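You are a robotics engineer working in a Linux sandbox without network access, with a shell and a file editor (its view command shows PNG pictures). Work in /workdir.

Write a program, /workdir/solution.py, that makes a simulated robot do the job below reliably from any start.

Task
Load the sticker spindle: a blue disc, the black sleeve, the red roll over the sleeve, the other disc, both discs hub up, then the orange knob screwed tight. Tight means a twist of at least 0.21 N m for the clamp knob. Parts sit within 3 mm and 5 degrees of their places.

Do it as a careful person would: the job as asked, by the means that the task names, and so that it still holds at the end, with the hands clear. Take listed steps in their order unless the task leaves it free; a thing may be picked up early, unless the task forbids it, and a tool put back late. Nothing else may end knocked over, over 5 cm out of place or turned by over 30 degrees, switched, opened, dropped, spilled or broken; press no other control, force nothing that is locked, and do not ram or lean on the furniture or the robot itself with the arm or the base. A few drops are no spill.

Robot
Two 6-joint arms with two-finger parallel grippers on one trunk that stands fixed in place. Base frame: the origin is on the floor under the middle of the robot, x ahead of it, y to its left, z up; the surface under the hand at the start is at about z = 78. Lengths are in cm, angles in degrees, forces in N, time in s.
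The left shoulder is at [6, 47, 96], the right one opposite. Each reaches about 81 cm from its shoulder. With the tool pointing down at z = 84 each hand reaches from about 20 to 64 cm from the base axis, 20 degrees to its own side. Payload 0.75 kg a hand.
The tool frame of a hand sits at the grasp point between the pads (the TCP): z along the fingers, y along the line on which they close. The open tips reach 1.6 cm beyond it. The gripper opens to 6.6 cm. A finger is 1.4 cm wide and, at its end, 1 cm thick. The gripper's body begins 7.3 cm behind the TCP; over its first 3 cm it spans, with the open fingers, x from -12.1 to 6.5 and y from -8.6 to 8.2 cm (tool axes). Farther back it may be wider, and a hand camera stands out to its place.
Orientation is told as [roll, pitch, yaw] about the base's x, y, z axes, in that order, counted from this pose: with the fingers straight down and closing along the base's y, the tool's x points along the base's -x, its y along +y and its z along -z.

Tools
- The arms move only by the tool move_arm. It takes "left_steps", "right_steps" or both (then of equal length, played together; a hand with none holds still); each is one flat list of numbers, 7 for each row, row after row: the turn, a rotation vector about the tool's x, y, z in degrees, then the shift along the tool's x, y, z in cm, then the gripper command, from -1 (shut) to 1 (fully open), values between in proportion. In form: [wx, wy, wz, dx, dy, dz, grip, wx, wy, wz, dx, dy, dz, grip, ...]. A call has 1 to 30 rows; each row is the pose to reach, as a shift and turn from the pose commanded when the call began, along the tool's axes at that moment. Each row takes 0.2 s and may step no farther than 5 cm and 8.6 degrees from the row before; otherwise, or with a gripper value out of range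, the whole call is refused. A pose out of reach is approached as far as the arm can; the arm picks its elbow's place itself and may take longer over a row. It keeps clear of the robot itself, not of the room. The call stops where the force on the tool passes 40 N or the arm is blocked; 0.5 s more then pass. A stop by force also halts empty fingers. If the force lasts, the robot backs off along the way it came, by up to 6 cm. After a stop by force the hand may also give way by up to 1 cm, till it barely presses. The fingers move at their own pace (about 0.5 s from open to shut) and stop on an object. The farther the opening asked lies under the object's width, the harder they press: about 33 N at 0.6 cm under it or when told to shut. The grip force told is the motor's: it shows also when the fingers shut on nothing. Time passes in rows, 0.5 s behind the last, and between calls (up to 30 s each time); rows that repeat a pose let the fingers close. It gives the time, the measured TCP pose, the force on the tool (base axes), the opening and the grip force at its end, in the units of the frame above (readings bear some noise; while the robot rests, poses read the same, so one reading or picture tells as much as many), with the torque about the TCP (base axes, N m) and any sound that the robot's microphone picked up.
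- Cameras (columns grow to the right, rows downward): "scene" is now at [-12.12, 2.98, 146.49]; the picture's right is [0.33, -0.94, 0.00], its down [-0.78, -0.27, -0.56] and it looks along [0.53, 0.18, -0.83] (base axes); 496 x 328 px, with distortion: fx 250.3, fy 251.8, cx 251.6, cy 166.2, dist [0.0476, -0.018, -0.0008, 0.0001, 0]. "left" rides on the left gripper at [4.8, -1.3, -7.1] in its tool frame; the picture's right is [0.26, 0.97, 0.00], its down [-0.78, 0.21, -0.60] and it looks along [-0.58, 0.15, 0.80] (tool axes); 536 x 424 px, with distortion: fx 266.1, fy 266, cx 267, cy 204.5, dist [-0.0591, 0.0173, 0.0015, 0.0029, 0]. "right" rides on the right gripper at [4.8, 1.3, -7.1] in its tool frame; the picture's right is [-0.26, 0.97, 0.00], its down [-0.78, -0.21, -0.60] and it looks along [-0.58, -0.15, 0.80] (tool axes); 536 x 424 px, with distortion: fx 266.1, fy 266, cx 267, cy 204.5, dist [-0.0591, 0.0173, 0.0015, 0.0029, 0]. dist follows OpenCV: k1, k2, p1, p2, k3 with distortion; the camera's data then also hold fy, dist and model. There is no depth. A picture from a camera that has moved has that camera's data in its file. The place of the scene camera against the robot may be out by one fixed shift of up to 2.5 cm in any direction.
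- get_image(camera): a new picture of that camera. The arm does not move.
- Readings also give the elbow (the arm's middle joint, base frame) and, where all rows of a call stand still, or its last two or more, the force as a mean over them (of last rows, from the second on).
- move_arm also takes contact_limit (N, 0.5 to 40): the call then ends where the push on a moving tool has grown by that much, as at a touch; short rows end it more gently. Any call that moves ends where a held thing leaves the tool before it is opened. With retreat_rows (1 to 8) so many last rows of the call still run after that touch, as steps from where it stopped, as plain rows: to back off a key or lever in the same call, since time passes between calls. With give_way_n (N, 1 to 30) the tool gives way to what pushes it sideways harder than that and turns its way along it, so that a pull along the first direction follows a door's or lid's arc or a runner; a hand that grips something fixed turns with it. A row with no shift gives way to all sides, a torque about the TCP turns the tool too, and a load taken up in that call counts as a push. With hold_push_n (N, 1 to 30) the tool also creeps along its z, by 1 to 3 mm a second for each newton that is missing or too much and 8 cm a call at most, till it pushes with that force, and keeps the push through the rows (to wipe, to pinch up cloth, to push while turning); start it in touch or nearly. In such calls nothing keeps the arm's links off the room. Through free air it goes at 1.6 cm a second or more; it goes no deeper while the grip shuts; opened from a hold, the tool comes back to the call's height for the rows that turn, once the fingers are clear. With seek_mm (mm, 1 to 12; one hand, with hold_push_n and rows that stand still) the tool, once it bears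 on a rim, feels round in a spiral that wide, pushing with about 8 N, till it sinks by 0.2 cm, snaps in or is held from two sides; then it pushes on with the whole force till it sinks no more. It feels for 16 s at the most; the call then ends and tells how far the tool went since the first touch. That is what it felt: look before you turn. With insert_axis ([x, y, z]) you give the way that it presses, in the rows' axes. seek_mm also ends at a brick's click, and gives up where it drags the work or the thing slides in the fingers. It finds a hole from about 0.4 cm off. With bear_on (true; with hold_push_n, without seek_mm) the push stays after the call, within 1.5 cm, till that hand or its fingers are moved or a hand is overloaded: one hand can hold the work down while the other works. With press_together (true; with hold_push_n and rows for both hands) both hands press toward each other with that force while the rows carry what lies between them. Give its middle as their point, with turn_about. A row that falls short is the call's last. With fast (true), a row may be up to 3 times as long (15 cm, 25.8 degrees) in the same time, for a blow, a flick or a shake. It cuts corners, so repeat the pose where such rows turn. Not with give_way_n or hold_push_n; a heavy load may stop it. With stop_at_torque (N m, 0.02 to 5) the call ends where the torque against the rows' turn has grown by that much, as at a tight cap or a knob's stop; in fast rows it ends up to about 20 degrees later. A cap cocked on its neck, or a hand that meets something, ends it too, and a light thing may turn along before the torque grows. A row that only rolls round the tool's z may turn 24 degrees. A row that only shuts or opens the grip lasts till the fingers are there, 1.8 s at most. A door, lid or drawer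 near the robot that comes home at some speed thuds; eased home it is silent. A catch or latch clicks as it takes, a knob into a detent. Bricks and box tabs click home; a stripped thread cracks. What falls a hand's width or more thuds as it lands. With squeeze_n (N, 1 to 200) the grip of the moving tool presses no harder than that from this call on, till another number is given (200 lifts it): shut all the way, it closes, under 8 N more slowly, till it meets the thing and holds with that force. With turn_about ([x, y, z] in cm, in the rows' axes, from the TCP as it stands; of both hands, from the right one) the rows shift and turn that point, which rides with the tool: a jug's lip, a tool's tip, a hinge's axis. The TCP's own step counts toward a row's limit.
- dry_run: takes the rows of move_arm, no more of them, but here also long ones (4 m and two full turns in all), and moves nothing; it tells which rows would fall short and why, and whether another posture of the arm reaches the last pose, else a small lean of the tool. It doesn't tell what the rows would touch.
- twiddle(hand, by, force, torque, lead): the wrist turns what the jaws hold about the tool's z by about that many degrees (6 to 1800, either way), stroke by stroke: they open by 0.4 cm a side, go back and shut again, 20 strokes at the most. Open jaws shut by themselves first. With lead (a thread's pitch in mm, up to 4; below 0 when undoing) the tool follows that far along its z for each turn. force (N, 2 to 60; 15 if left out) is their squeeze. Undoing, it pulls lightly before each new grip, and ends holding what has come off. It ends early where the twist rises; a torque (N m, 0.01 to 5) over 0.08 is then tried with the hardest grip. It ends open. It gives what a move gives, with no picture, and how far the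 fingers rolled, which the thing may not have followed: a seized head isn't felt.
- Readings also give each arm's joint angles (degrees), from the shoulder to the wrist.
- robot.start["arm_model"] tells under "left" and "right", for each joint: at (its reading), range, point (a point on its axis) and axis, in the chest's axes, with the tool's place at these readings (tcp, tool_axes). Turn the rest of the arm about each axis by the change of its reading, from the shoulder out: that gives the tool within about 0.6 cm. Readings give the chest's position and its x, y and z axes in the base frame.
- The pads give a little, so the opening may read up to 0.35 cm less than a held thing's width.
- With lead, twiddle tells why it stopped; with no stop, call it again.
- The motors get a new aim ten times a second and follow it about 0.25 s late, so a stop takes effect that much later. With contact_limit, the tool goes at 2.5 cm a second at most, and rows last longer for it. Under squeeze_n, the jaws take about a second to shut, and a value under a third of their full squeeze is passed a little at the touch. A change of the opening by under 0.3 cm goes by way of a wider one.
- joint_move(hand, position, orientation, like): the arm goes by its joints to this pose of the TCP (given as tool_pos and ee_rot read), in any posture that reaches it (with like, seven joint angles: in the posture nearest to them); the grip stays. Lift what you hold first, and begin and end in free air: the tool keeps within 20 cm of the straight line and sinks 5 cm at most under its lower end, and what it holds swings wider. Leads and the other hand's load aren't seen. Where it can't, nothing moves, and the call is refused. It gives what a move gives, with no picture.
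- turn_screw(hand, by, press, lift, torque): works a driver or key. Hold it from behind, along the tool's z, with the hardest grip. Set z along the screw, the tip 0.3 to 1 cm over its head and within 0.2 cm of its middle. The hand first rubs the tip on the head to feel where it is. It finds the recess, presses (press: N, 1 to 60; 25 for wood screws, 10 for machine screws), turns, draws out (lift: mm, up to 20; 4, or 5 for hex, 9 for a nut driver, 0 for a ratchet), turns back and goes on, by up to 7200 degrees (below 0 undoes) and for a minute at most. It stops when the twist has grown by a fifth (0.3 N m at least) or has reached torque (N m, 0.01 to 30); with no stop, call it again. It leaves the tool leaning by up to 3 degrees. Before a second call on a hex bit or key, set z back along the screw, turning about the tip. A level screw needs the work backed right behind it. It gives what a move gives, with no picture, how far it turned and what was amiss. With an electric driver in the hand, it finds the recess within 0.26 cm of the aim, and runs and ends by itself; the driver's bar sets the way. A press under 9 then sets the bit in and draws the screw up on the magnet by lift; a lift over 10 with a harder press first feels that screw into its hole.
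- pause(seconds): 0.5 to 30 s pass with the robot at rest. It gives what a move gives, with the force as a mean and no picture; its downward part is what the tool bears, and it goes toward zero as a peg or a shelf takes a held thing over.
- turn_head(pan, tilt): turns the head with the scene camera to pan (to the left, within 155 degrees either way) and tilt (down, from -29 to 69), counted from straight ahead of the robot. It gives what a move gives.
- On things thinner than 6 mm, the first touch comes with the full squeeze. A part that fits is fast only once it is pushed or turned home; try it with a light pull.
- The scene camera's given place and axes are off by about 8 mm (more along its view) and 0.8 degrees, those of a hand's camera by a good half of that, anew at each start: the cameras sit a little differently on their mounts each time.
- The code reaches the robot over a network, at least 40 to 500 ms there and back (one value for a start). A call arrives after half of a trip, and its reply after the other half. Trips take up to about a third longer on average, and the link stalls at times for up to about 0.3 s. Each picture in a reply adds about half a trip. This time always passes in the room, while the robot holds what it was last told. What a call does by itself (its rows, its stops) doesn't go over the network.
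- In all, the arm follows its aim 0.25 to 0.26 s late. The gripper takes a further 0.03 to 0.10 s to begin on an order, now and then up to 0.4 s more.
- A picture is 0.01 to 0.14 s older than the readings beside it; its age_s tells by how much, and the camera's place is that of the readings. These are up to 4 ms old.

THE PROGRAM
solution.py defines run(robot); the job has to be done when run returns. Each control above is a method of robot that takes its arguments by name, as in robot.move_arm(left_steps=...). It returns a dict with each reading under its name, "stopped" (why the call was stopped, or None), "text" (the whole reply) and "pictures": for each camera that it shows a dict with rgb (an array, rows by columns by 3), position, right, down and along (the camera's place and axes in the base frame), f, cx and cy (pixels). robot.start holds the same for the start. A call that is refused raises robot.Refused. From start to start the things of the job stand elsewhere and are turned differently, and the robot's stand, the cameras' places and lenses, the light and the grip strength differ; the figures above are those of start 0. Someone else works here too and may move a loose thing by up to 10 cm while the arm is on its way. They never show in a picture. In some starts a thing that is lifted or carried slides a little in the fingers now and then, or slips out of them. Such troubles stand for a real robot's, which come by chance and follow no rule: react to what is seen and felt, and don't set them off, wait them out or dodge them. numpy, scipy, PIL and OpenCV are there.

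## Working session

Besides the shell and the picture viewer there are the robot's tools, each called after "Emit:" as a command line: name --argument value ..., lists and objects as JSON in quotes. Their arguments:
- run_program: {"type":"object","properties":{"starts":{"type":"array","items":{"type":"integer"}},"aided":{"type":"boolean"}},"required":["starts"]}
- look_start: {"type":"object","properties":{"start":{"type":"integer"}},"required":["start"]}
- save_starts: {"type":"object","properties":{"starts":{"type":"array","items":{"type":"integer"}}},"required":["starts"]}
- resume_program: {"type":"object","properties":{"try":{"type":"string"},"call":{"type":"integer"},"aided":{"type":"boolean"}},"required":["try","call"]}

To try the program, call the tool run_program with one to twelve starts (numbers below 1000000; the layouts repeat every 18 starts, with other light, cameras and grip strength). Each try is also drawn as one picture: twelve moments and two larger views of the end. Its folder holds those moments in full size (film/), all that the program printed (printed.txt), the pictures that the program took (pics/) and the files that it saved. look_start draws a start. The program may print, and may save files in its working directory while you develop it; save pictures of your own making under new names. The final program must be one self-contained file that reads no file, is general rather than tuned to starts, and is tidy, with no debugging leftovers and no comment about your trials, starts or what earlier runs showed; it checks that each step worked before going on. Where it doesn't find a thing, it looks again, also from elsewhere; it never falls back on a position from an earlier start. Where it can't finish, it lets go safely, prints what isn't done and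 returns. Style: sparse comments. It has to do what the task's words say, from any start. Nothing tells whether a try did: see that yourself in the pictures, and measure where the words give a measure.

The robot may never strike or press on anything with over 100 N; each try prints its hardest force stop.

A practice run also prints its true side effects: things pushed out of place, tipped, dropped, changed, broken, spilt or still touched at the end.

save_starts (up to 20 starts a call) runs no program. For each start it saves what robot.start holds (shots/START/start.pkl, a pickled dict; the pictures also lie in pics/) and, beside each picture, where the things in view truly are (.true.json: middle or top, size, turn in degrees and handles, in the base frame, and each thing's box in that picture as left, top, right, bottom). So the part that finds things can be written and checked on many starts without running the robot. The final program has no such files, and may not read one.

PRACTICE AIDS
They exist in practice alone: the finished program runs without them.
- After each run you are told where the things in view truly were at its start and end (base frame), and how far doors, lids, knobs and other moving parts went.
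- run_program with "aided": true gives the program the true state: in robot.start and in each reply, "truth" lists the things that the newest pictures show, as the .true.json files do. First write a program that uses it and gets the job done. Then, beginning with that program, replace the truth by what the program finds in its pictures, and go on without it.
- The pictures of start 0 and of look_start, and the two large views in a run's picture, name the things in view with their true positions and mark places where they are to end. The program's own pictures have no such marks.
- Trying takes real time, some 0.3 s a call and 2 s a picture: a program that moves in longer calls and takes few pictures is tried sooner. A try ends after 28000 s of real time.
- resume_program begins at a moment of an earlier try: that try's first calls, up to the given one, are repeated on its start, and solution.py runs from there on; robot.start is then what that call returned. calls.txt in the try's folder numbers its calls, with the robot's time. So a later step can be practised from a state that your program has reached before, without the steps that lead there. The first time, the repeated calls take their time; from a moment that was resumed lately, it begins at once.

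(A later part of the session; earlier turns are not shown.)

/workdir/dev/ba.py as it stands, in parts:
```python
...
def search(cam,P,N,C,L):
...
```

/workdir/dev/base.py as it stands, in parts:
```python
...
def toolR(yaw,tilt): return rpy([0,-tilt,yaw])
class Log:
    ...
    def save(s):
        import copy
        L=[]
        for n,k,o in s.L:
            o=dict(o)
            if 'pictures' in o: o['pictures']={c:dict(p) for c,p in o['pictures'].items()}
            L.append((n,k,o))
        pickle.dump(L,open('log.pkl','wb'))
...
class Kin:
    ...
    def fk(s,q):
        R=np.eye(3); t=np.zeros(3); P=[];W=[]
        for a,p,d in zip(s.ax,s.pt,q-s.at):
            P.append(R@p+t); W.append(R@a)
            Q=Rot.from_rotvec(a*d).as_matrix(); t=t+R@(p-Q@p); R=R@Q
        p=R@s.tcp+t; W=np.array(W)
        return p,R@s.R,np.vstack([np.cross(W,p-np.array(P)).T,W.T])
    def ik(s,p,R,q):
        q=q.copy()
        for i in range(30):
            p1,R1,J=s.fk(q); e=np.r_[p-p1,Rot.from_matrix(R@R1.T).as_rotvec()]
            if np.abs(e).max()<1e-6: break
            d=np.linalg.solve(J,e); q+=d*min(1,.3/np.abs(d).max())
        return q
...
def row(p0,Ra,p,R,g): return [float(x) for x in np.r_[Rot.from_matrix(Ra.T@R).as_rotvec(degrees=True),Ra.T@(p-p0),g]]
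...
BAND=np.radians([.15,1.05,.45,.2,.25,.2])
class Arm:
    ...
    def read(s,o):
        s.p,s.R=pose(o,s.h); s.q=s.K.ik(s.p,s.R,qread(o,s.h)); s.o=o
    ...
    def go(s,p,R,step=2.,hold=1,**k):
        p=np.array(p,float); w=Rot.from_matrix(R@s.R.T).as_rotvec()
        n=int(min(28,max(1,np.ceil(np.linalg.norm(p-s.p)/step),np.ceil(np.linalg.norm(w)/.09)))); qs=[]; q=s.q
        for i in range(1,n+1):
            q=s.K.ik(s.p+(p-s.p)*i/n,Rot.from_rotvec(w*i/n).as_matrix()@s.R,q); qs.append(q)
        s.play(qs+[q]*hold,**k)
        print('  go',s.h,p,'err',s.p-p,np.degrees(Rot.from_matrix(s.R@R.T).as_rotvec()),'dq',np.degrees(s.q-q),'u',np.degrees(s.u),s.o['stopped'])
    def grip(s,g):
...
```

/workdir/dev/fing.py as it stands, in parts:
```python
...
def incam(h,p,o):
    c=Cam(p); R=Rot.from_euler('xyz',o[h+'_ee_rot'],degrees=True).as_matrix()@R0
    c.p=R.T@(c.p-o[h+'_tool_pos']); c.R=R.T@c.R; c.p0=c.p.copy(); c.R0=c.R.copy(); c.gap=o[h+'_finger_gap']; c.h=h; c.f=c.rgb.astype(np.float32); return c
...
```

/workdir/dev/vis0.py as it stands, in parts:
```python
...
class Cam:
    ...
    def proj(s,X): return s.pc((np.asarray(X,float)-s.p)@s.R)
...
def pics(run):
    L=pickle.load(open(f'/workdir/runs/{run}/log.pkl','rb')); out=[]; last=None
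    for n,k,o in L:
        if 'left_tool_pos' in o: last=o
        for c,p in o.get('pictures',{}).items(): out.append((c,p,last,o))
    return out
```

```bash
cd /workdir; cat > dev/fing3.py <<'E'
from fing import *
from ba import search
def lines(F,gap,h):
    xa,xb,x1,y1,a1,t,x3,y3,y0=F; P=[];N=[]
    for sg in (-1,1):
        for a,b,n,k,(s0,s1) in (((xa,y0,1.6),(xb,y0,1.6),(0,-1,.3),6,(.2,.8)),((xb,y0,1.6),(x1,y1,-5),(-1,-1,0),24,(.04,.97)),((a1,t,1.6),(x3,y3,-4),(.5,1,1),24,(.04,.75))):
            a=np.array(a,float);b=np.array(b,float); s=np.linspace(s0,s1,k)[:,None]
            P.append((a+s*(b-a)+[0,gap/2,0])*[1,sg,1]); N.append(np.tile(np.array([np.array(n)/np.linalg.norm(n),(b-a)/np.linalg.norm(b-a)])*[1,sg,1],(k,1,1)))
    return np.vstack(P),np.vstack(N)
def setp(c,x): c.p=c.p0+x[:3]; c.R=Rot.from_rotvec(np.radians(x[3:])).as_matrix()@c.R0
def obs(c,F,L):
    P,N=lines(F,c.gap,c.h); m,n,ok=search(c,P,N,np.tile([-.5,-.4,-.1],(len(P),1)),L)
    if c.gap<5:
        k=0 if c.h=='left' else 54; ok[k:k+30]=0; ok[k+42:k+54]=0
    return m,n,ok
def res(c,F,o): m,n,ok=o; return ((c.proj(lines(F,c.gap,c.h)[0])-m)*n).sum(1)[ok]
if __name__=='__main__':
    F=np.array([1.09,.03,-.75,0,1.09,.15,2.3,2.3,0]); P=pics('006_start0')
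    M0={'left':np.array([.04,-.46,-.22,-.09,-.23,.02]),'right':np.array([.2,.35,.16,.25,-.04,0])}
    C=[]
    for h in M0:
        c0=incam(*[p for p in P if p[0]==h][0][:3])
        for p in [p for p in P if p[0]==h][7:12]:
            c=incam(*p[:3]); c.p0=c0.p0; c.R0=c0.R0; C.append(c); print(h,c.gap)
    z=np.r_[F,M0['left'],M0['right']]; z0=z.copy()
    def st(z):
        for c in C: setp(c,z[9:15] if c.h=='left' else z[15:])
    for L in (10,6,4,3):
        st(z); O=[obs(c,z[:9],L) for c in C]
        def f(z):
            st(z); return np.concatenate([res(c,z[:9],o) for c,o in zip(C,O)]+[(z[9:]-z0[9:])/np.tile([.05,.05,.2,.2,.2,.2],2),[(z[0]-z[4])*10,(z[5]-.15)*10]])
        s=least_squares(f,z,loss='cauchy',f_scale=.7); z=s.x; print(z[:9].round(3).tolist(),z[9:],np.median(abs(s.fun)))
    ims=[]
    for c in (C[0],C[3],C[9],C[8]):
        im=cv2.resize((255*(c.rgb/255.)**.6).astype(np.uint8),None,fx=1.5,fy=1.5)[...,::-1].copy()
        for a in c.proj(lines(z[:9],c.gap,c.h)[0]): cv2.circle(im,tuple(((a+.5)*1.5).astype(int)),1,(0,0,255),-1)
        ims.append(im[130:])
    cv2.imwrite('/workdir/dev/z.png',np.vstack([np.hstack(ims[:2]),np.hstack(ims[2:])]))
E
cd dev; python3 fing3.py
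```

```text
left 5.6
left 4.51
left 2.82
left 2.3
left 6.59
right 5.6
right 4.52
right 2.83
right 2.28
right 6.58
[0.899, -0.056, -2.112, 0.51, 0.9, 0.193, 2.075, 2.588, -0.021] [ 0.03 -0.57 -0.24 -0.11 -0.3  -0.04  0.28  0.32  0.32  0.29  0.04  0.07] 0.13435327127629862
[0.943, -0.032, -2.41, 0.645, 0.943, 0.185, 2.072, 2.618, -0.013] [ 0.03 -0.6  -0.29 -0.22 -0.04 -0.09  0.36  0.3   0.33  0.22 -0.14  0.09] 0.10037862265299657
[0.942, -0.035, -2.415, 0.647, 0.942, 0.185, 2.071, 2.616, -0.013] [ 0.03 -0.6  -0.29 -0.22 -0.05 -0.1   0.35  0.3   0.33  0.22 -0.14  0.1 ] 0.09967667208756797
[0.94, -0.036, -2.414, 0.647, 0.94, 0.185, 2.071, 2.614, -0.012] [ 0.03 -0.6  -0.29 -0.22 -0.06 -0.1   0.35  0.3   0.33  0.21 -0.14  0.09] 0.09925987367007635
```

View /workdir/dev/z.png

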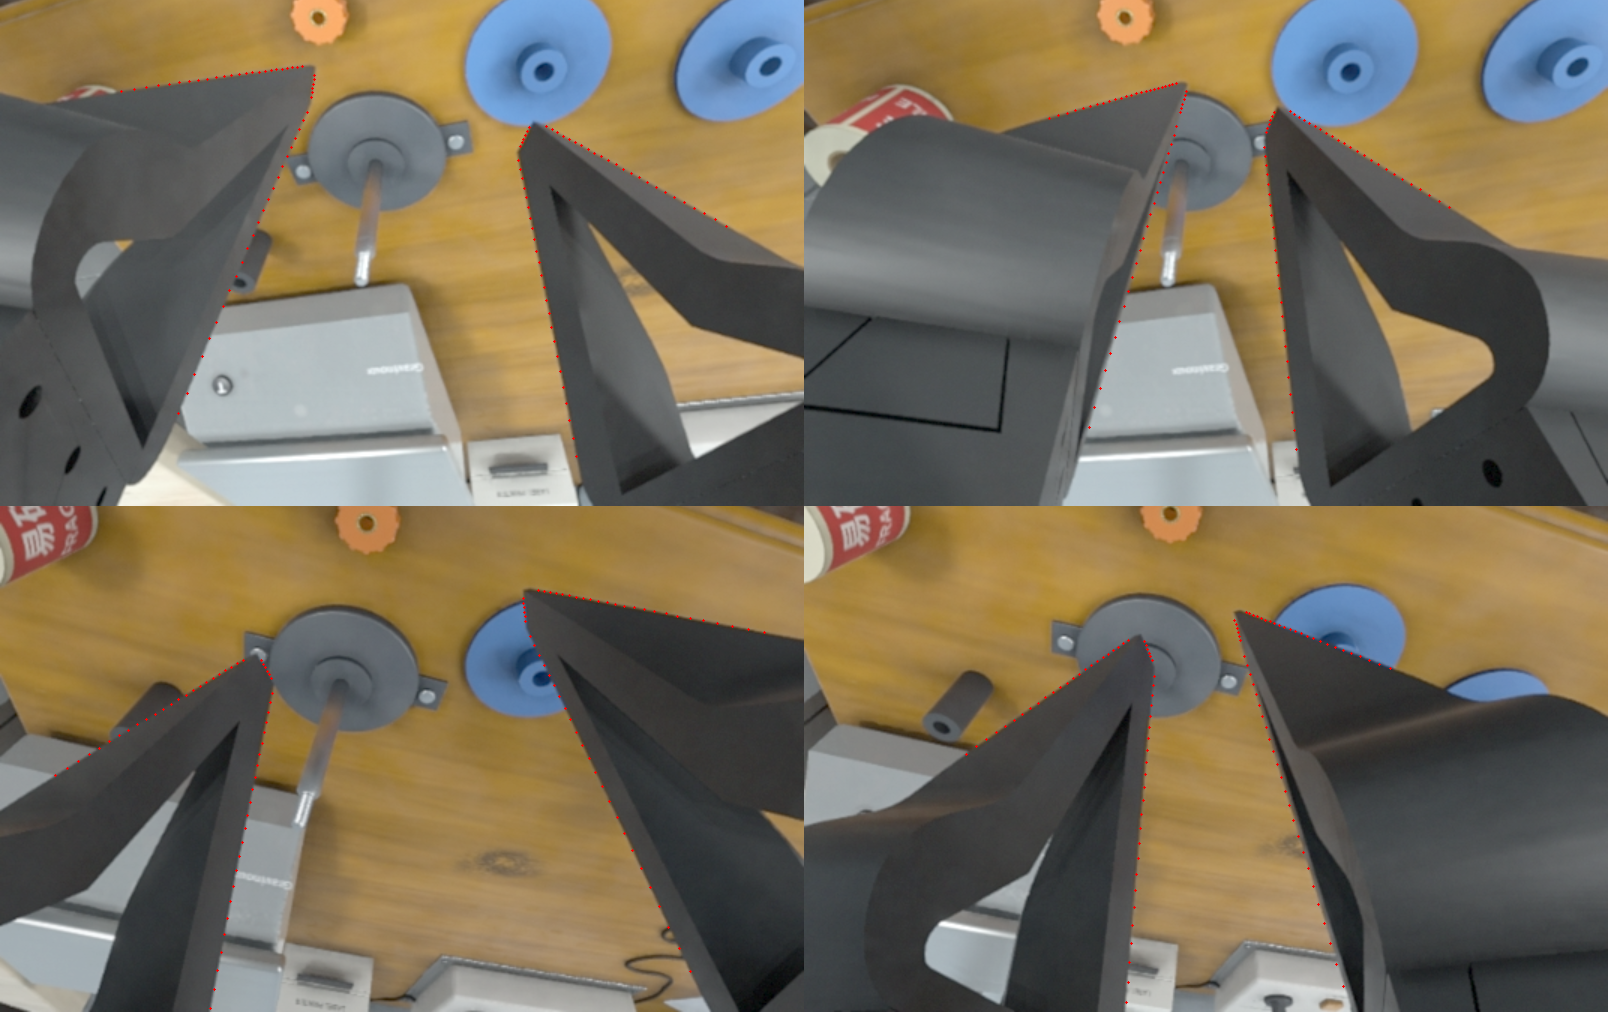

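```bash
cd /workdir; cat > dev/e5.py <<'E'
def run(robot):
    r=Log(robot)
    try:
        L=Arm(r,'left'); Rr=Arm(r,'right'); Rr.go([22,-26,106],toolR(40,0))
        P=np.array([42,2.5,94.]); R=toolR(-50,10); L.go(P,R); L.go(P,R)
        K=L.K
        def send(qs):
            p0,Ra,_=K.fk(L.qc); rows=[]
            for q in qs: p,Rq,_=K.fk(q); rows+=row(p0,Ra,p,Rq,1)
            L.qc=qs[-1]; L.read(r.move_arm(left_steps=rows))
        q0=L.q.copy(); c0=L.qc.copy(); st=np.radians([.1,.3,.15,.1,.1,.1])
        for s in [1]*8+[-1]*13+[1]*9:
            send([L.qc+s*st]); print(np.degrees(L.qc-c0),np.degrees(L.q-q0),L.o['left_wrist_force'])
        rg=np.random.default_rng(0)
        for amps,rep in (([1.5,1.3,1.1,.9,.7,.4],2),([2,1.7,1.5,1.3,1.1,.9,.7,.4],1),([1.2,1,.8,.5],2)):
            print(amps,rep)
            for k in range(3):
                T=P+rg.uniform(-.5,.5,3); qt=K.ik(T,R,L.q)
                for it in range(3):
                    qc=L.qc+qt-L.q
                    send([qc+a*(-1)**i*BAND*[1,1,-1,1,1,1] for i,a in enumerate(amps) for _ in range(rep)]+[qc])
                    print('  ',k,L.p-T,np.degrees(L.q-qt),np.degrees(L.q-L.qc),L.o['left_wrist_force'])
    finally: r.save()
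E
cat dev/base.py dev/e5.py | sed "s/^        print('  go'/        if s.o['stopped']: print('  go'/" > solution.py
```

```text
(no output)
```

Emit:
run_program --starts '[0]'

```text
start 0: the program ran to its end; ended at 111 s after 60 calls; force stops 0; side effects: none; picture: runs/007_start0/film.png
truly, at the start (base frame, cm): guide disc middle [40.4, 24.9, 78.9], turned -178.0 degrees; core sleeve middle [47.8, -9.0, 80.2], turned 129.0 degrees; sticker roll middle [36.0, -14.3, 80.8], turned 6.0 degrees; guide disc middle [38.1, 13.0, 78.9], turned -90.0 degrees; clamp knob middle [32.7, 2.1, 78.9], turned 161.0 degrees; parcel scale tare button middle [57.6, -15.0, 84.4], slid to -0.0 (shut 0.0, open 0.2); parcel scale middle [69.5, -9.0, 97.0], turned -90.0 degrees; rubber stamp middle [66.0, -36.0, 90.9], turned -80.0 degrees
truly, at the end (base frame, cm): guide disc middle [40.4, 24.9, 78.9], turned -178.0 degrees; core sleeve middle [47.8, -9.0, 80.2], turned 129.0 degrees; sticker roll middle [36.0, -14.3, 80.8], turned 6.0 degrees; guide disc middle [38.1, 13.0, 78.9], turned -90.0 degrees; clamp knob middle [32.7, 2.1, 78.9], turned 161.0 degrees; parcel scale tare button middle [57.6, -15.0, 84.4], slid to -0.0 (shut 0.0, open 0.2); parcel scale middle [69.5, -9.0, 97.0], turned -90.0 degrees
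truly, parts that move: parcel scale tare button slides from 0 (shut) to 2 (open) mm: -0 at the start, -0 to -0 on the way, -0 at the end
.22  0.06 -0.24  0.21] [ 0.01  0.74  0.07  0.06 -0.1   0.12] [-2.7, 2.8, -2.0]
   2 [-0.09 -0.07 -0.04] [ 0.15  0.2  -0.29 -0.11  0.3   0.07] [ 0.16  0.93 -0.22 -0.05  0.2   0.19] [-1.2, 0.5, -1.5]
   2 [0.19 0.21 0.15] [-0.31 -0.23  0.14  0.07 -0.01 -0.42] [-0.15  0.71 -0.08  0.02  0.19 -0.23] [0.7, -2.3, 0.7]
[2, 1.7, 1.5, 1.3, 1.1, 0.9, 0.7, 0.4] 1
   0 [ 0.04 -0.1   0.12] [ 0.04 -0.02 -0.16 -0.03 -0.13  0.14] [-0.11  0.69 -0.23 -0.01  0.06 -0.09] [-1.1, 2.3, -1.9]
   0 [-0.02 -0.12 -0.08] [ 0.1   0.33 -0.45 -0.03  0.22  0.2 ] [-0.01  1.02 -0.69 -0.04  0.28  0.11] [-2.5, 1.5, -1.5]
   0 [-0.14  0.03 -0.58] [ 0.09  0.27  0.57 -0.03 -0.34  0.2 ] [ 0.08  1.29 -0.12 -0.07 -0.06  0.31] [1.5, -2.0, -1.4]
   1 [0.04 0.09 0.8 ] [-0.06 -0.77 -0.06 -0.06  0.23 -0.25] [ 0.01  0.52 -0.18 -0.13  0.18  0.06] [4.1, -5.0, 0.0]
   1 [-0.03  0.06  0.16] [-0.06 -0.2   0.05  0.13  0.15 -0.18] [-0.05  0.33 -0.13 -0.    0.32 -0.12] [-2.9, 3.4, -1.1]
   1 [-0.04 -0.06 -0.64] [ 0.08  0.54  0.19 -0.04 -0.33  0.29] [ 0.04  0.87  0.06 -0.04 -0.01  0.17] [-1.2, 2.5, -1.4]
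   2 [-0.15  0.11 -0.59] [ 0.03  0.29  0.55  0.06 -0.13 -0.28] [ 0.06  1.15  0.61  0.02 -0.14 -0.12] [2.3, -2.2, -0.6]
   2 [ 0.19 -0.17  0.23] [-0.04  0.29 -0.91 -0.02  0.22  0.07] [ 0.03  1.44 -0.3  -0.    0.07 -0.05] [7.4, -8.6, 0.9]
   2 [-0.12 -0.02 -0.22] [ 0.12  0.17  0.09 -0.03  0.04  0.22] [ 0.14  1.61 -0.21 -0.03  0.12  0.17] [8.1, -10.5, 1.7]
[1.2, 1, 0.8, 0.5] 2
   0 [0.09 0.13 0.83] [-0.12 -1.    0.29 -0.1  -0.09 -0.09] [ 0.03  0.61  0.08 -0.13  0.02  0.08] [0.8, -1.8, 0.5]
   0 [0.11 0.08 0.07] [-0.18 -0.08  0.03  0.13 -0.04 -0.21] [-0.15  0.53  0.11 -0.   -0.02 -0.13] [2.4, -2.7, 1.2]
   0 [-0.06 -0.05 -0.18] [ 0.05  0.14  0.09  0.1  -0.12  0.02] [-0.11  0.67  0.19  0.1  -0.14 -0.11] [-2.9, 2.7, -3.1]
   1 [-0.13  0.04 -0.54] [ 0.16  0.34  0.35 -0.22 -0.09  0.21] [ 0.05  1.01  0.54 -0.12 -0.23  0.1 ] [1.9, -2.8, -0.5]
   1 [ 0.04 -0.13  0.12] [ 0.06  0.32 -0.81 -0.01  0.49  0.06] [ 0.11  1.33 -0.27 -0.13  0.26  0.16] [3.9, -5.7, 0.0]
   1 [-0.01 -0.07 -0.18] [ 0.02  0.06  0.24  0.1  -0.4   0.  ] [ 0.13  1.39 -0.03 -0.04 -0.15  0.16] [0.4, -1.5, -1.5]
   2 [0.03 0.05 0.98] [-0.02 -0.79 -0.37 -0.11  0.47  0.  ] [ 0.11  0.6  -0.41 -0.15  0.32  0.16] [-3.7, 5.6, -2.4]
   2 [-0.09  0.01 -0.55] [-0.01  0.08  0.88  0.21 -0.76 -0.05] [ 0.1   0.68  0.47  0.06 -0.44  0.11] [1.9, -0.8, -0.9]
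   2 [-0.01  0.06  0.05] [-0.    0.06 -0.23 -0.08  0.37 -0.09] [ 0.1   0.74  0.24 -0.02 -0.07  0.02] [-0.5, 0.7, -1.3]
```

```bash
cd /workdir; cat runs/007_start0/printed.txt
```

```text
[0.1  0.3  0.15 0.1  0.1  0.1 ] [ 0.    0.01 -0.12  0.2   0.1  -0.04] [-0.6, -1.4, -1.9]
[0.2 0.6 0.3 0.2 0.2 0.2] [-0.01  0.04 -0.31  0.21  0.37 -0.05] [0.9, 0.4, -0.3]
[0.3  0.9  0.45 0.3  0.3  0.3 ] [ 0.16 -0.01 -0.39  0.18  0.59  0.12] [1.6, -1.8, 1.4]
[0.4 1.2 0.6 0.4 0.4 0.4] [ 0.18  0.05 -0.54  0.38  0.79  0.1 ] [-2.6, 5.0, -1.6]
[0.5  1.5  0.75 0.5  0.5  0.5 ] [ 0.28  0.06 -0.52  0.36  0.76  0.2 ] [0.5, 0.3, 1.9]
[0.6 1.8 0.9 0.6 0.6 0.6] [ 0.38  0.45 -0.38  0.67  1.12  0.24] [-1.6, 3.4, 1.3]
[0.7  2.1  1.05 0.7  0.7  0.7 ] [ 0.56  0.57 -0.34  0.65  1.15  0.42] [0.5, -1.7, 2.5]
[0.8 2.4 1.2 0.8 0.8 0.8] [0.74 0.89 0.07 0.66 0.91 1.1 ] [-2.8, 3.5, 0.0]
[0.7  2.1  1.05 0.7  0.7  0.7 ] [ 0.76  1.   -0.06  0.77  1.23  1.09] [-7.2, 7.8, -1.8]
[0.6 1.8 0.9 0.6 0.6 0.6] [ 0.61  0.94 -0.39  0.88  1.33  0.93] [-7.5, 8.9, -3.2]
[0.5  1.5  0.75 0.5  0.5  0.5 ] [ 0.59  1.04 -0.6   0.49  1.45  0.89] [-4.8, 6.2, -2.4]
[0.4 1.2 0.6 0.4 0.4 0.4] [ 0.54  1.04 -0.61  0.48  0.85  0.84] [4.7, -5.7, 1.4]
[0.3  0.9  0.45 0.3  0.3  0.3 ] [ 0.42  0.98 -0.7   0.49  0.71  0.71] [5.7, -7.4, 2.0]
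[0.2 0.6 0.3 0.2 0.2 0.2] [ 0.26  0.95 -0.92  0.52  0.85  0.54] [1.0, -2.3, -1.2]
[0.1  0.3  0.15 0.1  0.1  0.1 ] [ 0.29  0.96 -0.99  0.2   0.72  0.64] [3.2, -3.7, -0.6]
[ 0.  0.  0.  0.  0. -0.] [ 0.24  0.89 -1.25 -0.09  0.76  0.55] [-0.5, -0.6, -2.0]
[-0.1  -0.3  -0.15 -0.1  -0.1  -0.1 ] [ 0.11  0.68 -1.49 -0.18  0.61  0.44] [8.8, -10.5, 1.1]
[-0.2 -0.6 -0.3 -0.2 -0.2 -0.2] [ 0.1   0.19 -1.33 -0.3   0.14  0.46] [9.3, -12.2, 2.1]
[-0.3  -0.9  -0.45 -0.3  -0.3  -0.3 ] [-0.1   0.18 -1.76 -0.24  0.68  0.15] [-1.9, 0.4, -4.7]
[-0.4 -1.2 -0.6 -0.4 -0.4 -0.4] [-0.2  -0.33 -1.74 -0.33  0.17  0.07] [9.0, -11.7, 0.5]
[-0.5  -1.5  -0.75 -0.5  -0.5  -0.5 ] [-0.23 -0.44 -1.76 -0.51  0.2  -0.02] [0.5, -2.3, -3.2]
[-0.4 -1.2 -0.6 -0.4 -0.4 -0.4] [-0.23 -0.49 -1.51 -0.51 -0.09 -0.02] [9.4, -12.4, 1.7]
[-0.3  -0.9  -0.45 -0.3  -0.3  -0.3 ] [-0.24 -0.49 -1.52 -0.33  0.01  0.03] [4.3, -5.7, -0.4]
[-0.2 -0.6 -0.3 -0.2 -0.2 -0.2] [-0.27 -0.49 -1.35 -0.22 -0.07 -0.02] [6.7, -7.5, 0.2]
[-0.1  -0.3  -0.15 -0.1  -0.1  -0.1 ] [-0.12 -0.57 -1.01 -0.25 -0.12  0.13] [2.9, -5.2, 1.2]
[ 0.  0.  0.  0.  0. -0.] [-0.06 -0.62 -0.88  0.03 -0.1   0.22] [5.0, -5.8, 1.9]
[0.1  0.3  0.15 0.1  0.1  0.1 ] [ 0.06 -0.54 -0.68  0.12  0.12  0.32] [4.1, -5.4, 2.5]
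[0.2 0.6 0.3 0.2 0.2 0.2] [ 0.15 -0.54 -0.66  0.11  0.8   0.42] [-7.2, 8.4, -2.4]
[0.3  0.9  0.45 0.3  0.3  0.3 ] [ 0.19 -0.52 -0.69  0.21  0.81  0.43] [-1.9, 3.1, 2.0]
[0.4 1.2 0.6 0.4 0.4 0.4] [ 0.33 -0.45 -0.54  0.29  0.67  0.56] [0.7, -1.7, 2.9]
[1.5, 1.3, 1.1, 0.9, 0.7, 0.4] 2
   0 [-0.27  0.1  -1.66] [0.06 1.56 0.15 0.24 0.29 0.02] [-0.02  1.06 -0.1   0.08  0.25  0.08] [1.0, -2.0, -0.2]
   0 [ 0.03 -0.02  0.01] [ 0.02 -0.09  0.17 -0.09 -0.28 -0.06] [-0.    0.97  0.07 -0.02 -0.03  0.02] [-3.4, 4.0, -3.0]
   0 [-0.07  0.1   0.05] [-0.03 -0.16  0.16  0.04  0.19 -0.23] [-0.03  0.82  0.23  0.03  0.16 -0.21] [-4.6, 4.6, -3.5]
   1 [ 0.13 -0.15  0.03] [ 0.05  0.18 -0.33 -0.18 -0.25  0.39] [ 0.02  1.   -0.1  -0.15 -0.08  0.18] [4.5, -5.4, 0.8]
   1 [0.   0.09 0.23] [-0.06  0.07 -0.59  0.    0.82  0.04] [-0.03  1.06 -0.68 -0.15  0.74  0.22] [-0.7, 2.0, -1.0]
   1 [-0.13 -0.11 -0.03] [ 0.12 -0.25  0.54  0.15 -0.59 -0.31] [ 0.09  0.82 -0.15 -0.    0.14 -0.09] [2.7, -2.7, -0.1]
   2 [ 0.04  0.03 -0.03] [-0.07 -0.08  0.22  0.06 -0.24  0.21] [ 0.01  0.74  0.07  0.06 -0.1   0.12] [-2.7, 2.8, -2.0]
   2 [-0.09 -0.07 -0.04] [ 0.15  0.2  -0.29 -0.11  0.3   0.07] [ 0.16  0.93 -0.22 -0.05  0.2   0.19] [-1.2, 0.5, -1.5]
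   2 [0.19 0.21 0.15] [-0.31 -0.23  0.14  0.07 -0.01 -0.42] [-0.15  0.71 -0.08  0.02  0.19 -0.23] [0.7, -2.3, 0.7]
[2, 1.7, 1.5, 1.3, 1.1, 0.9, 0.7, 0.4] 1
   0 [ 0.04 -0.1   0.12] [ 0.04 -0.02 -0.16 -0.03 -0.13  0.14] [-0.11  0.69 -0.23 -0.01  0.06 -0.09] [-1.1, 2.3, -1.9]
   0 [-0.02 -0.12 -0.08] [ 0.1   0.33 -0.45 -0.03  0.22  0.2 ] [-0.01  1.02 -0.69 -0.04  0.28  0.11] [-2.5, 1.5, -1.5]
   0 [-0.14  0.03 -0.58] [ 0.09  0.27  0.57 -0.03 -0.34  0.2 ] [ 0.08  1.29 -0.12 -0.07 -0.06  0.31] [1.5, -2.0, -1.4]
   1 [0.04 0.09 0.8 ] [-0.06 -0.77 -0.06 -0.06  0.23 -0.25] [ 0.01  0.52 -0.18 -0.13  0.18  0.06] [4.1, -5.0, 0.0]
   1 [-0.03  0.06  0.16] [-0.06 -0.2   0.05  0.13  0.15 -0.18] [-0.05  0.33 -0.13 -0.    0.32 -0.12] [-2.9, 3.4, -1.1]
   1 [-0.04 -0.06 -0.64] [ 0.08  0.54  0.19 -0.04 -0.33  0.29] [ 0.04  0.87  0.06 -0.04 -0.01  0.17] [-1.2, 2.5, -1.4]
   2 [-0.15  0.11 -0.59] [ 0.03  0.29  0.55  0.06 -0.13 -0.28] [ 0.06  1.15  0.61  0.02 -0.14 -0.12] [2.3, -2.2, -0.6]
   2 [ 0.19 -0.17  0.23] [-0.04  0.29 -0.91 -0.02  0.22  0.07] [ 0.03  1.44 -0.3  -0.    0.07 -0.05] [7.4, -8.6, 0.9]
   2 [-0.12 -0.02 -0.22] [ 0.12  0.17  0.09 -0.03  0.04  0.22] [ 0.14  1.61 -0.21 -0.03  0.12  0.17] [8.1, -10.5, 1.7]
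[1.2, 1, 0.8, 0.5] 2
   0 [0.09 0.13 0.83] [-0.12 -1.    0.29 -0.1  -0.09 -0.09] [ 0.03  0.61  0.08 -0.13  0.02  0.08] [0.8, -1.8, 0.5]
   0 [0.11 0.08 0.07] [-0.18 -0.08  0.03  0.13 -0.04 -0.21] [-0.15  0.53  0.11 -0.   -0.02 -0.13] [2.4, -2.7, 1.2]
   0 [-0.06 -0.05 -0.18] [ 0.05  0.14  0.09  0.1  -0.12  0.02] [-0.11  0.67  0.19  0.1  -0.14 -0.11] [-2.9, 2.7, -3.1]
   1 [-0.13  0.04 -0.54] [ 0.16  0.34  0.35 -0.22 -0.09  0.21] [ 0.05  1.01  0.54 -0.12 -0.23  0.1 ] [1.9, -2.8, -0.5]
   1 [ 0.04 -0.13  0.12] [ 0.06  0.32 -0.81 -0.01  0.49  0.06] [ 0.11  1.33 -0.27 -0.13  0.26  0.16] [3.9, -5.7, 0.0]
   1 [-0.01 -0.07 -0.18] [ 0.02  0.06  0.24  0.1  -0.4   0.  ] [ 0.13  1.39 -0.03 -0.04 -0.15  0.16] [0.4, -1.5, -1.5]
   2 [0.03 0.05 0.98] [-0.02 -0.79 -0.37 -0.11  0.47  0.  ] [ 0.11  0.6  -0.41 -0.15  0.32  0.16] [-3.7, 5.6, -2.4]
   2 [-0.09  0.01 -0.55] [-0.01  0.08  0.88  0.21 -0.76 -0.05] [ 0.1   0.68  0.47  0.06 -0.44  0.11] [1.9, -0.8, -0.9]
   2 [-0.01  0.06  0.05] [-0.    0.06 -0.23 -0.08  0.37 -0.09] [ 0.1   0.74  0.24 -0.02 -0.07  0.02] [-0.5, 0.7, -1.3]
```

```bash
cd /workdir; ls; ls dev runs; cat dev/base.py; cat dev/vis0.py
```

```text
dev
pics
runs
shots
solution.py
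start0
dev:
ba.pkl
ba.py
ba2.pkl
ba2.py
base.py
e1.py
e2.py
e3.py
e4.py
e5.py
fing.py
fing2.py
fing3.py
h0.png
h1.png
kinfit.py
m0.png
m1.png
m2.png
mont.py
mont2.py
sheet.py
up.py
vis0.py
z.png

runs:
002_start1
003_start0
004_start0
004_start3
005_start0
006_start0
006_start3
007_start0
import numpy as np, pickle, time, os
from scipy.spatial.transform import Rotation as Rot
R0=np.diag([-1.,1,-1])
def rpy(a): return Rot.from_euler('xyz',a,degrees=True).as_matrix()@R0
def toolR(yaw,tilt): return rpy([0,-tilt,yaw])
class Log:
    def __init__(s,robot):
        s.r=robot; s.L=[('start',{},robot.start)]; s.last=robot.start; s.Refused=robot.Refused; s.start=robot.start
    def __getattr__(s,n):
        f=getattr(s.r,n)
        def g(**k):
            t=time.time(); o=f(**k); s.dt=time.time()-t
            s.L.append((n,k,o))
            if 'left_tool_pos' in o: s.last=o
            return o
        return g
    def save(s):
        import copy
        L=[]
        for n,k,o in s.L:
            o=dict(o)
            if 'pictures' in o: o['pictures']={c:dict(p) for c,p in o['pictures'].items()}
            L.append((n,k,o))
        pickle.dump(L,open('log.pkl','wb'))
def pose(o,h): return np.array(o[h+'_tool_pos']),rpy(o[h+'_ee_rot'])
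def goto(r,h,p,R,g,step=2.5,**k):
    p0,Rc=pose(r.last,h)
    d=Rc.T@(np.array(p)-p0); w=Rot.from_matrix(Rc.T@R).as_rotvec(degrees=True)
    n=int(min(29,max(1,np.ceil(np.linalg.norm(d)/step),np.ceil(np.linalg.norm(w)/6))))
    rows=[]
    for i in range(1,n+1): rows+=list(w*i/n)+list(d*i/n)+[g]
    return r.move_arm(**{h+'_steps':[float(x) for x in rows]},**k)
def shift(r,h,dw,g,n=1,**k):
    p0,Rc=pose(r.last,h)
    d=Rc.T@np.array(dw,float); rows=[]
    for i in range(1,n+1): rows+=[0,0,0]+list(d*i/n)+[g]
    return r.move_arm(**{h+'_steps':[float(x) for x in rows]},**k)
def show(r,h,tag=''):
    o=r.last
    print(tag,'t',o['time_s'],o[h+'_tool_pos'],o[h+'_ee_rot'],'F',o[h+'_wrist_force'],'q',o[h+'_joint angles'],'gap',o[h+'_finger_gap'],o['stopped'],list(o.get('pictures',{})),'%.1fs'%r.dt)
JJ=[0,1,3,4,5,6]
class Kin:
    def __init__(s,start,h):
        m=start['arm_model'][h]; c=np.array(start['chest position']); A=np.array(start['chest axes']).T
        s.at=np.radians(np.array(m['at'])[JJ]); s.pt=np.array(m['point'])[JJ]@A.T+c
        ax=np.array(m['axis'])[JJ]@A.T; s.ax=ax/np.linalg.norm(ax,axis=1)[:,None]
        s.tcp=A@np.array(m['tcp'])+c; s.R=Rot.from_matrix(A@np.array(m['tool_axes']).T).as_matrix()
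        s.rng=np.radians(np.array(m['range'])[JJ])
    def fk(s,q):
        R=np.eye(3); t=np.zeros(3); P=[];W=[]
        for a,p,d in zip(s.ax,s.pt,q-s.at):
            P.append(R@p+t); W.append(R@a)
            Q=Rot.from_rotvec(a*d).as_matrix(); t=t+R@(p-Q@p); R=R@Q
        p=R@s.tcp+t; W=np.array(W)
        return p,R@s.R,np.vstack([np.cross(W,p-np.array(P)).T,W.T])
    def ik(s,p,R,q):
        q=q.copy()
        for i in range(30):
            p1,R1,J=s.fk(q); e=np.r_[p-p1,Rot.from_matrix(R@R1.T).as_rotvec()]
            if np.abs(e).max()<1e-6: break
            d=np.linalg.solve(J,e); q+=d*min(1,.3/np.abs(d).max())
        return q
def qread(o,h): return np.radians(np.array(o[h+'_joint angles'])[JJ])
def row(p0,Ra,p,R,g): return [float(x) for x in np.r_[Rot.from_matrix(Ra.T@R).as_rotvec(degrees=True),Ra.T@(p-p0),g]]
def torpy(R): return [float(x) for x in Rot.from_matrix(R@R0).as_euler('xyz',degrees=True)]
np.set_printoptions(precision=2,suppress=True,linewidth=200)
BAND=np.radians([.15,1.05,.45,.2,.25,.2])
class Arm:
    def __init__(s,r,h):
        s.r=r; s.h=h; s.K=Kin(r.start,h); s.g=1.; s.read(r.start); s.qc=s.q.copy(); s.u=np.zeros(6)
    def read(s,o):
        s.p,s.R=pose(o,s.h); s.q=s.K.ik(s.p,s.R,qread(o,s.h)); s.o=o
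    def play(s,qs,**k):
        """qs: wanted joint path; commands lead it by the friction band"""
        p0,Ra,_=s.K.fk(s.qc); rows=[]; u=s.u.copy(); q=s.q.copy(); qc=s.qc.copy(); q_start=s.q.copy()
        for qn in qs:
            d=qn-q; un=np.where(np.abs(d)>2e-4,np.sign(d)*BAND,u)
            d=np.where(np.abs(d)>2e-4,d,0); qc=qc+d+un-u; u=un; q=q+d
            p,R,_=s.K.fk(qc); rows+=row(p0,Ra,p,R,s.g)
        o=s.r.move_arm(**{s.h+'_steps':rows},**k); s.read(o)
        s.u=np.clip(u+(q-s.q),-BAND,BAND); s.qc=qc
        return o
    def go(s,p,R,step=2.,hold=1,**k):
        p=np.array(p,float); w=Rot.from_matrix(R@s.R.T).as_rotvec()
        n=int(min(28,max(1,np.ceil(np.linalg.norm(p-s.p)/step),np.ceil(np.linalg.norm(w)/.09)))); qs=[]; q=s.q
        for i in range(1,n+1):
            q=s.K.ik(s.p+(p-s.p)*i/n,Rot.from_rotvec(w*i/n).as_matrix()@s.R,q); qs.append(q)
        s.play(qs+[q]*hold,**k)
        print('  go',s.h,p,'err',s.p-p,np.degrees(Rot.from_matrix(s.R@R.T).as_rotvec()),'dq',np.degrees(s.q-q),'u',np.degrees(s.u),s.o['stopped'])
    def grip(s,g):
        s.g=g; s.read(s.r.move_arm(**{s.h+'_steps':[0,0,0,0,0,0,g]*3}))
import numpy as np, cv2, pickle, json
from scipy.spatial.transform import Rotation as Rot
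np.set_printoptions(precision=2,suppress=True,linewidth=200)
class Cam:
    def __init__(s,p):
        s.rgb=p['rgb']; s.p=np.array(p['position'],float)
        s.R=Rot.from_matrix(np.array([p['right'],p['down'],p['along']],float).T).as_matrix()
        s.K=np.array([[p['f'],0,p['cx']],[0,p.get('fy',p['f']),p['cy']],[0,0,1.]]); s.d=np.array(p.get('dist',[0]*5),float)
    def pc(s,X):
        x=X[...,0]/X[...,2]; y=X[...,1]/X[...,2]; r2=x*x+y*y; k1,k2,p1,p2,k3=s.d
        a=1+r2*(k1+r2*(k2+r2*k3))
        return np.stack([s.K[0,0]*(x*a+2*p1*x*y+p2*(r2+2*x*x))+s.K[0,2],s.K[1,1]*(y*a+p1*(r2+2*y*y)+2*p2*x*y)+s.K[1,2]],-1)
    def proj(s,X): return s.pc((np.asarray(X,float)-s.p)@s.R)
    def rayc(s,uv):
        n=cv2.undistortPoints(np.array(uv,float).reshape(-1,1,2),s.K,s.d).reshape(-1,2); return np.c_[n,np.ones(len(n))]
    def hit(s,uv,z):
        d=s.rayc(uv)@s.R.T; return s.p+d*((z-s.p[2])/d[:,2])[:,None]
def pics(run):
    L=pickle.load(open(f'/workdir/runs/{run}/log.pkl','rb')); out=[]; last=None
    for n,k,o in L:
        if 'left_tool_pos' in o: last=o
        for c,p in o.get('pictures',{}).items(): out.append((c,p,last,o))
    return out
```

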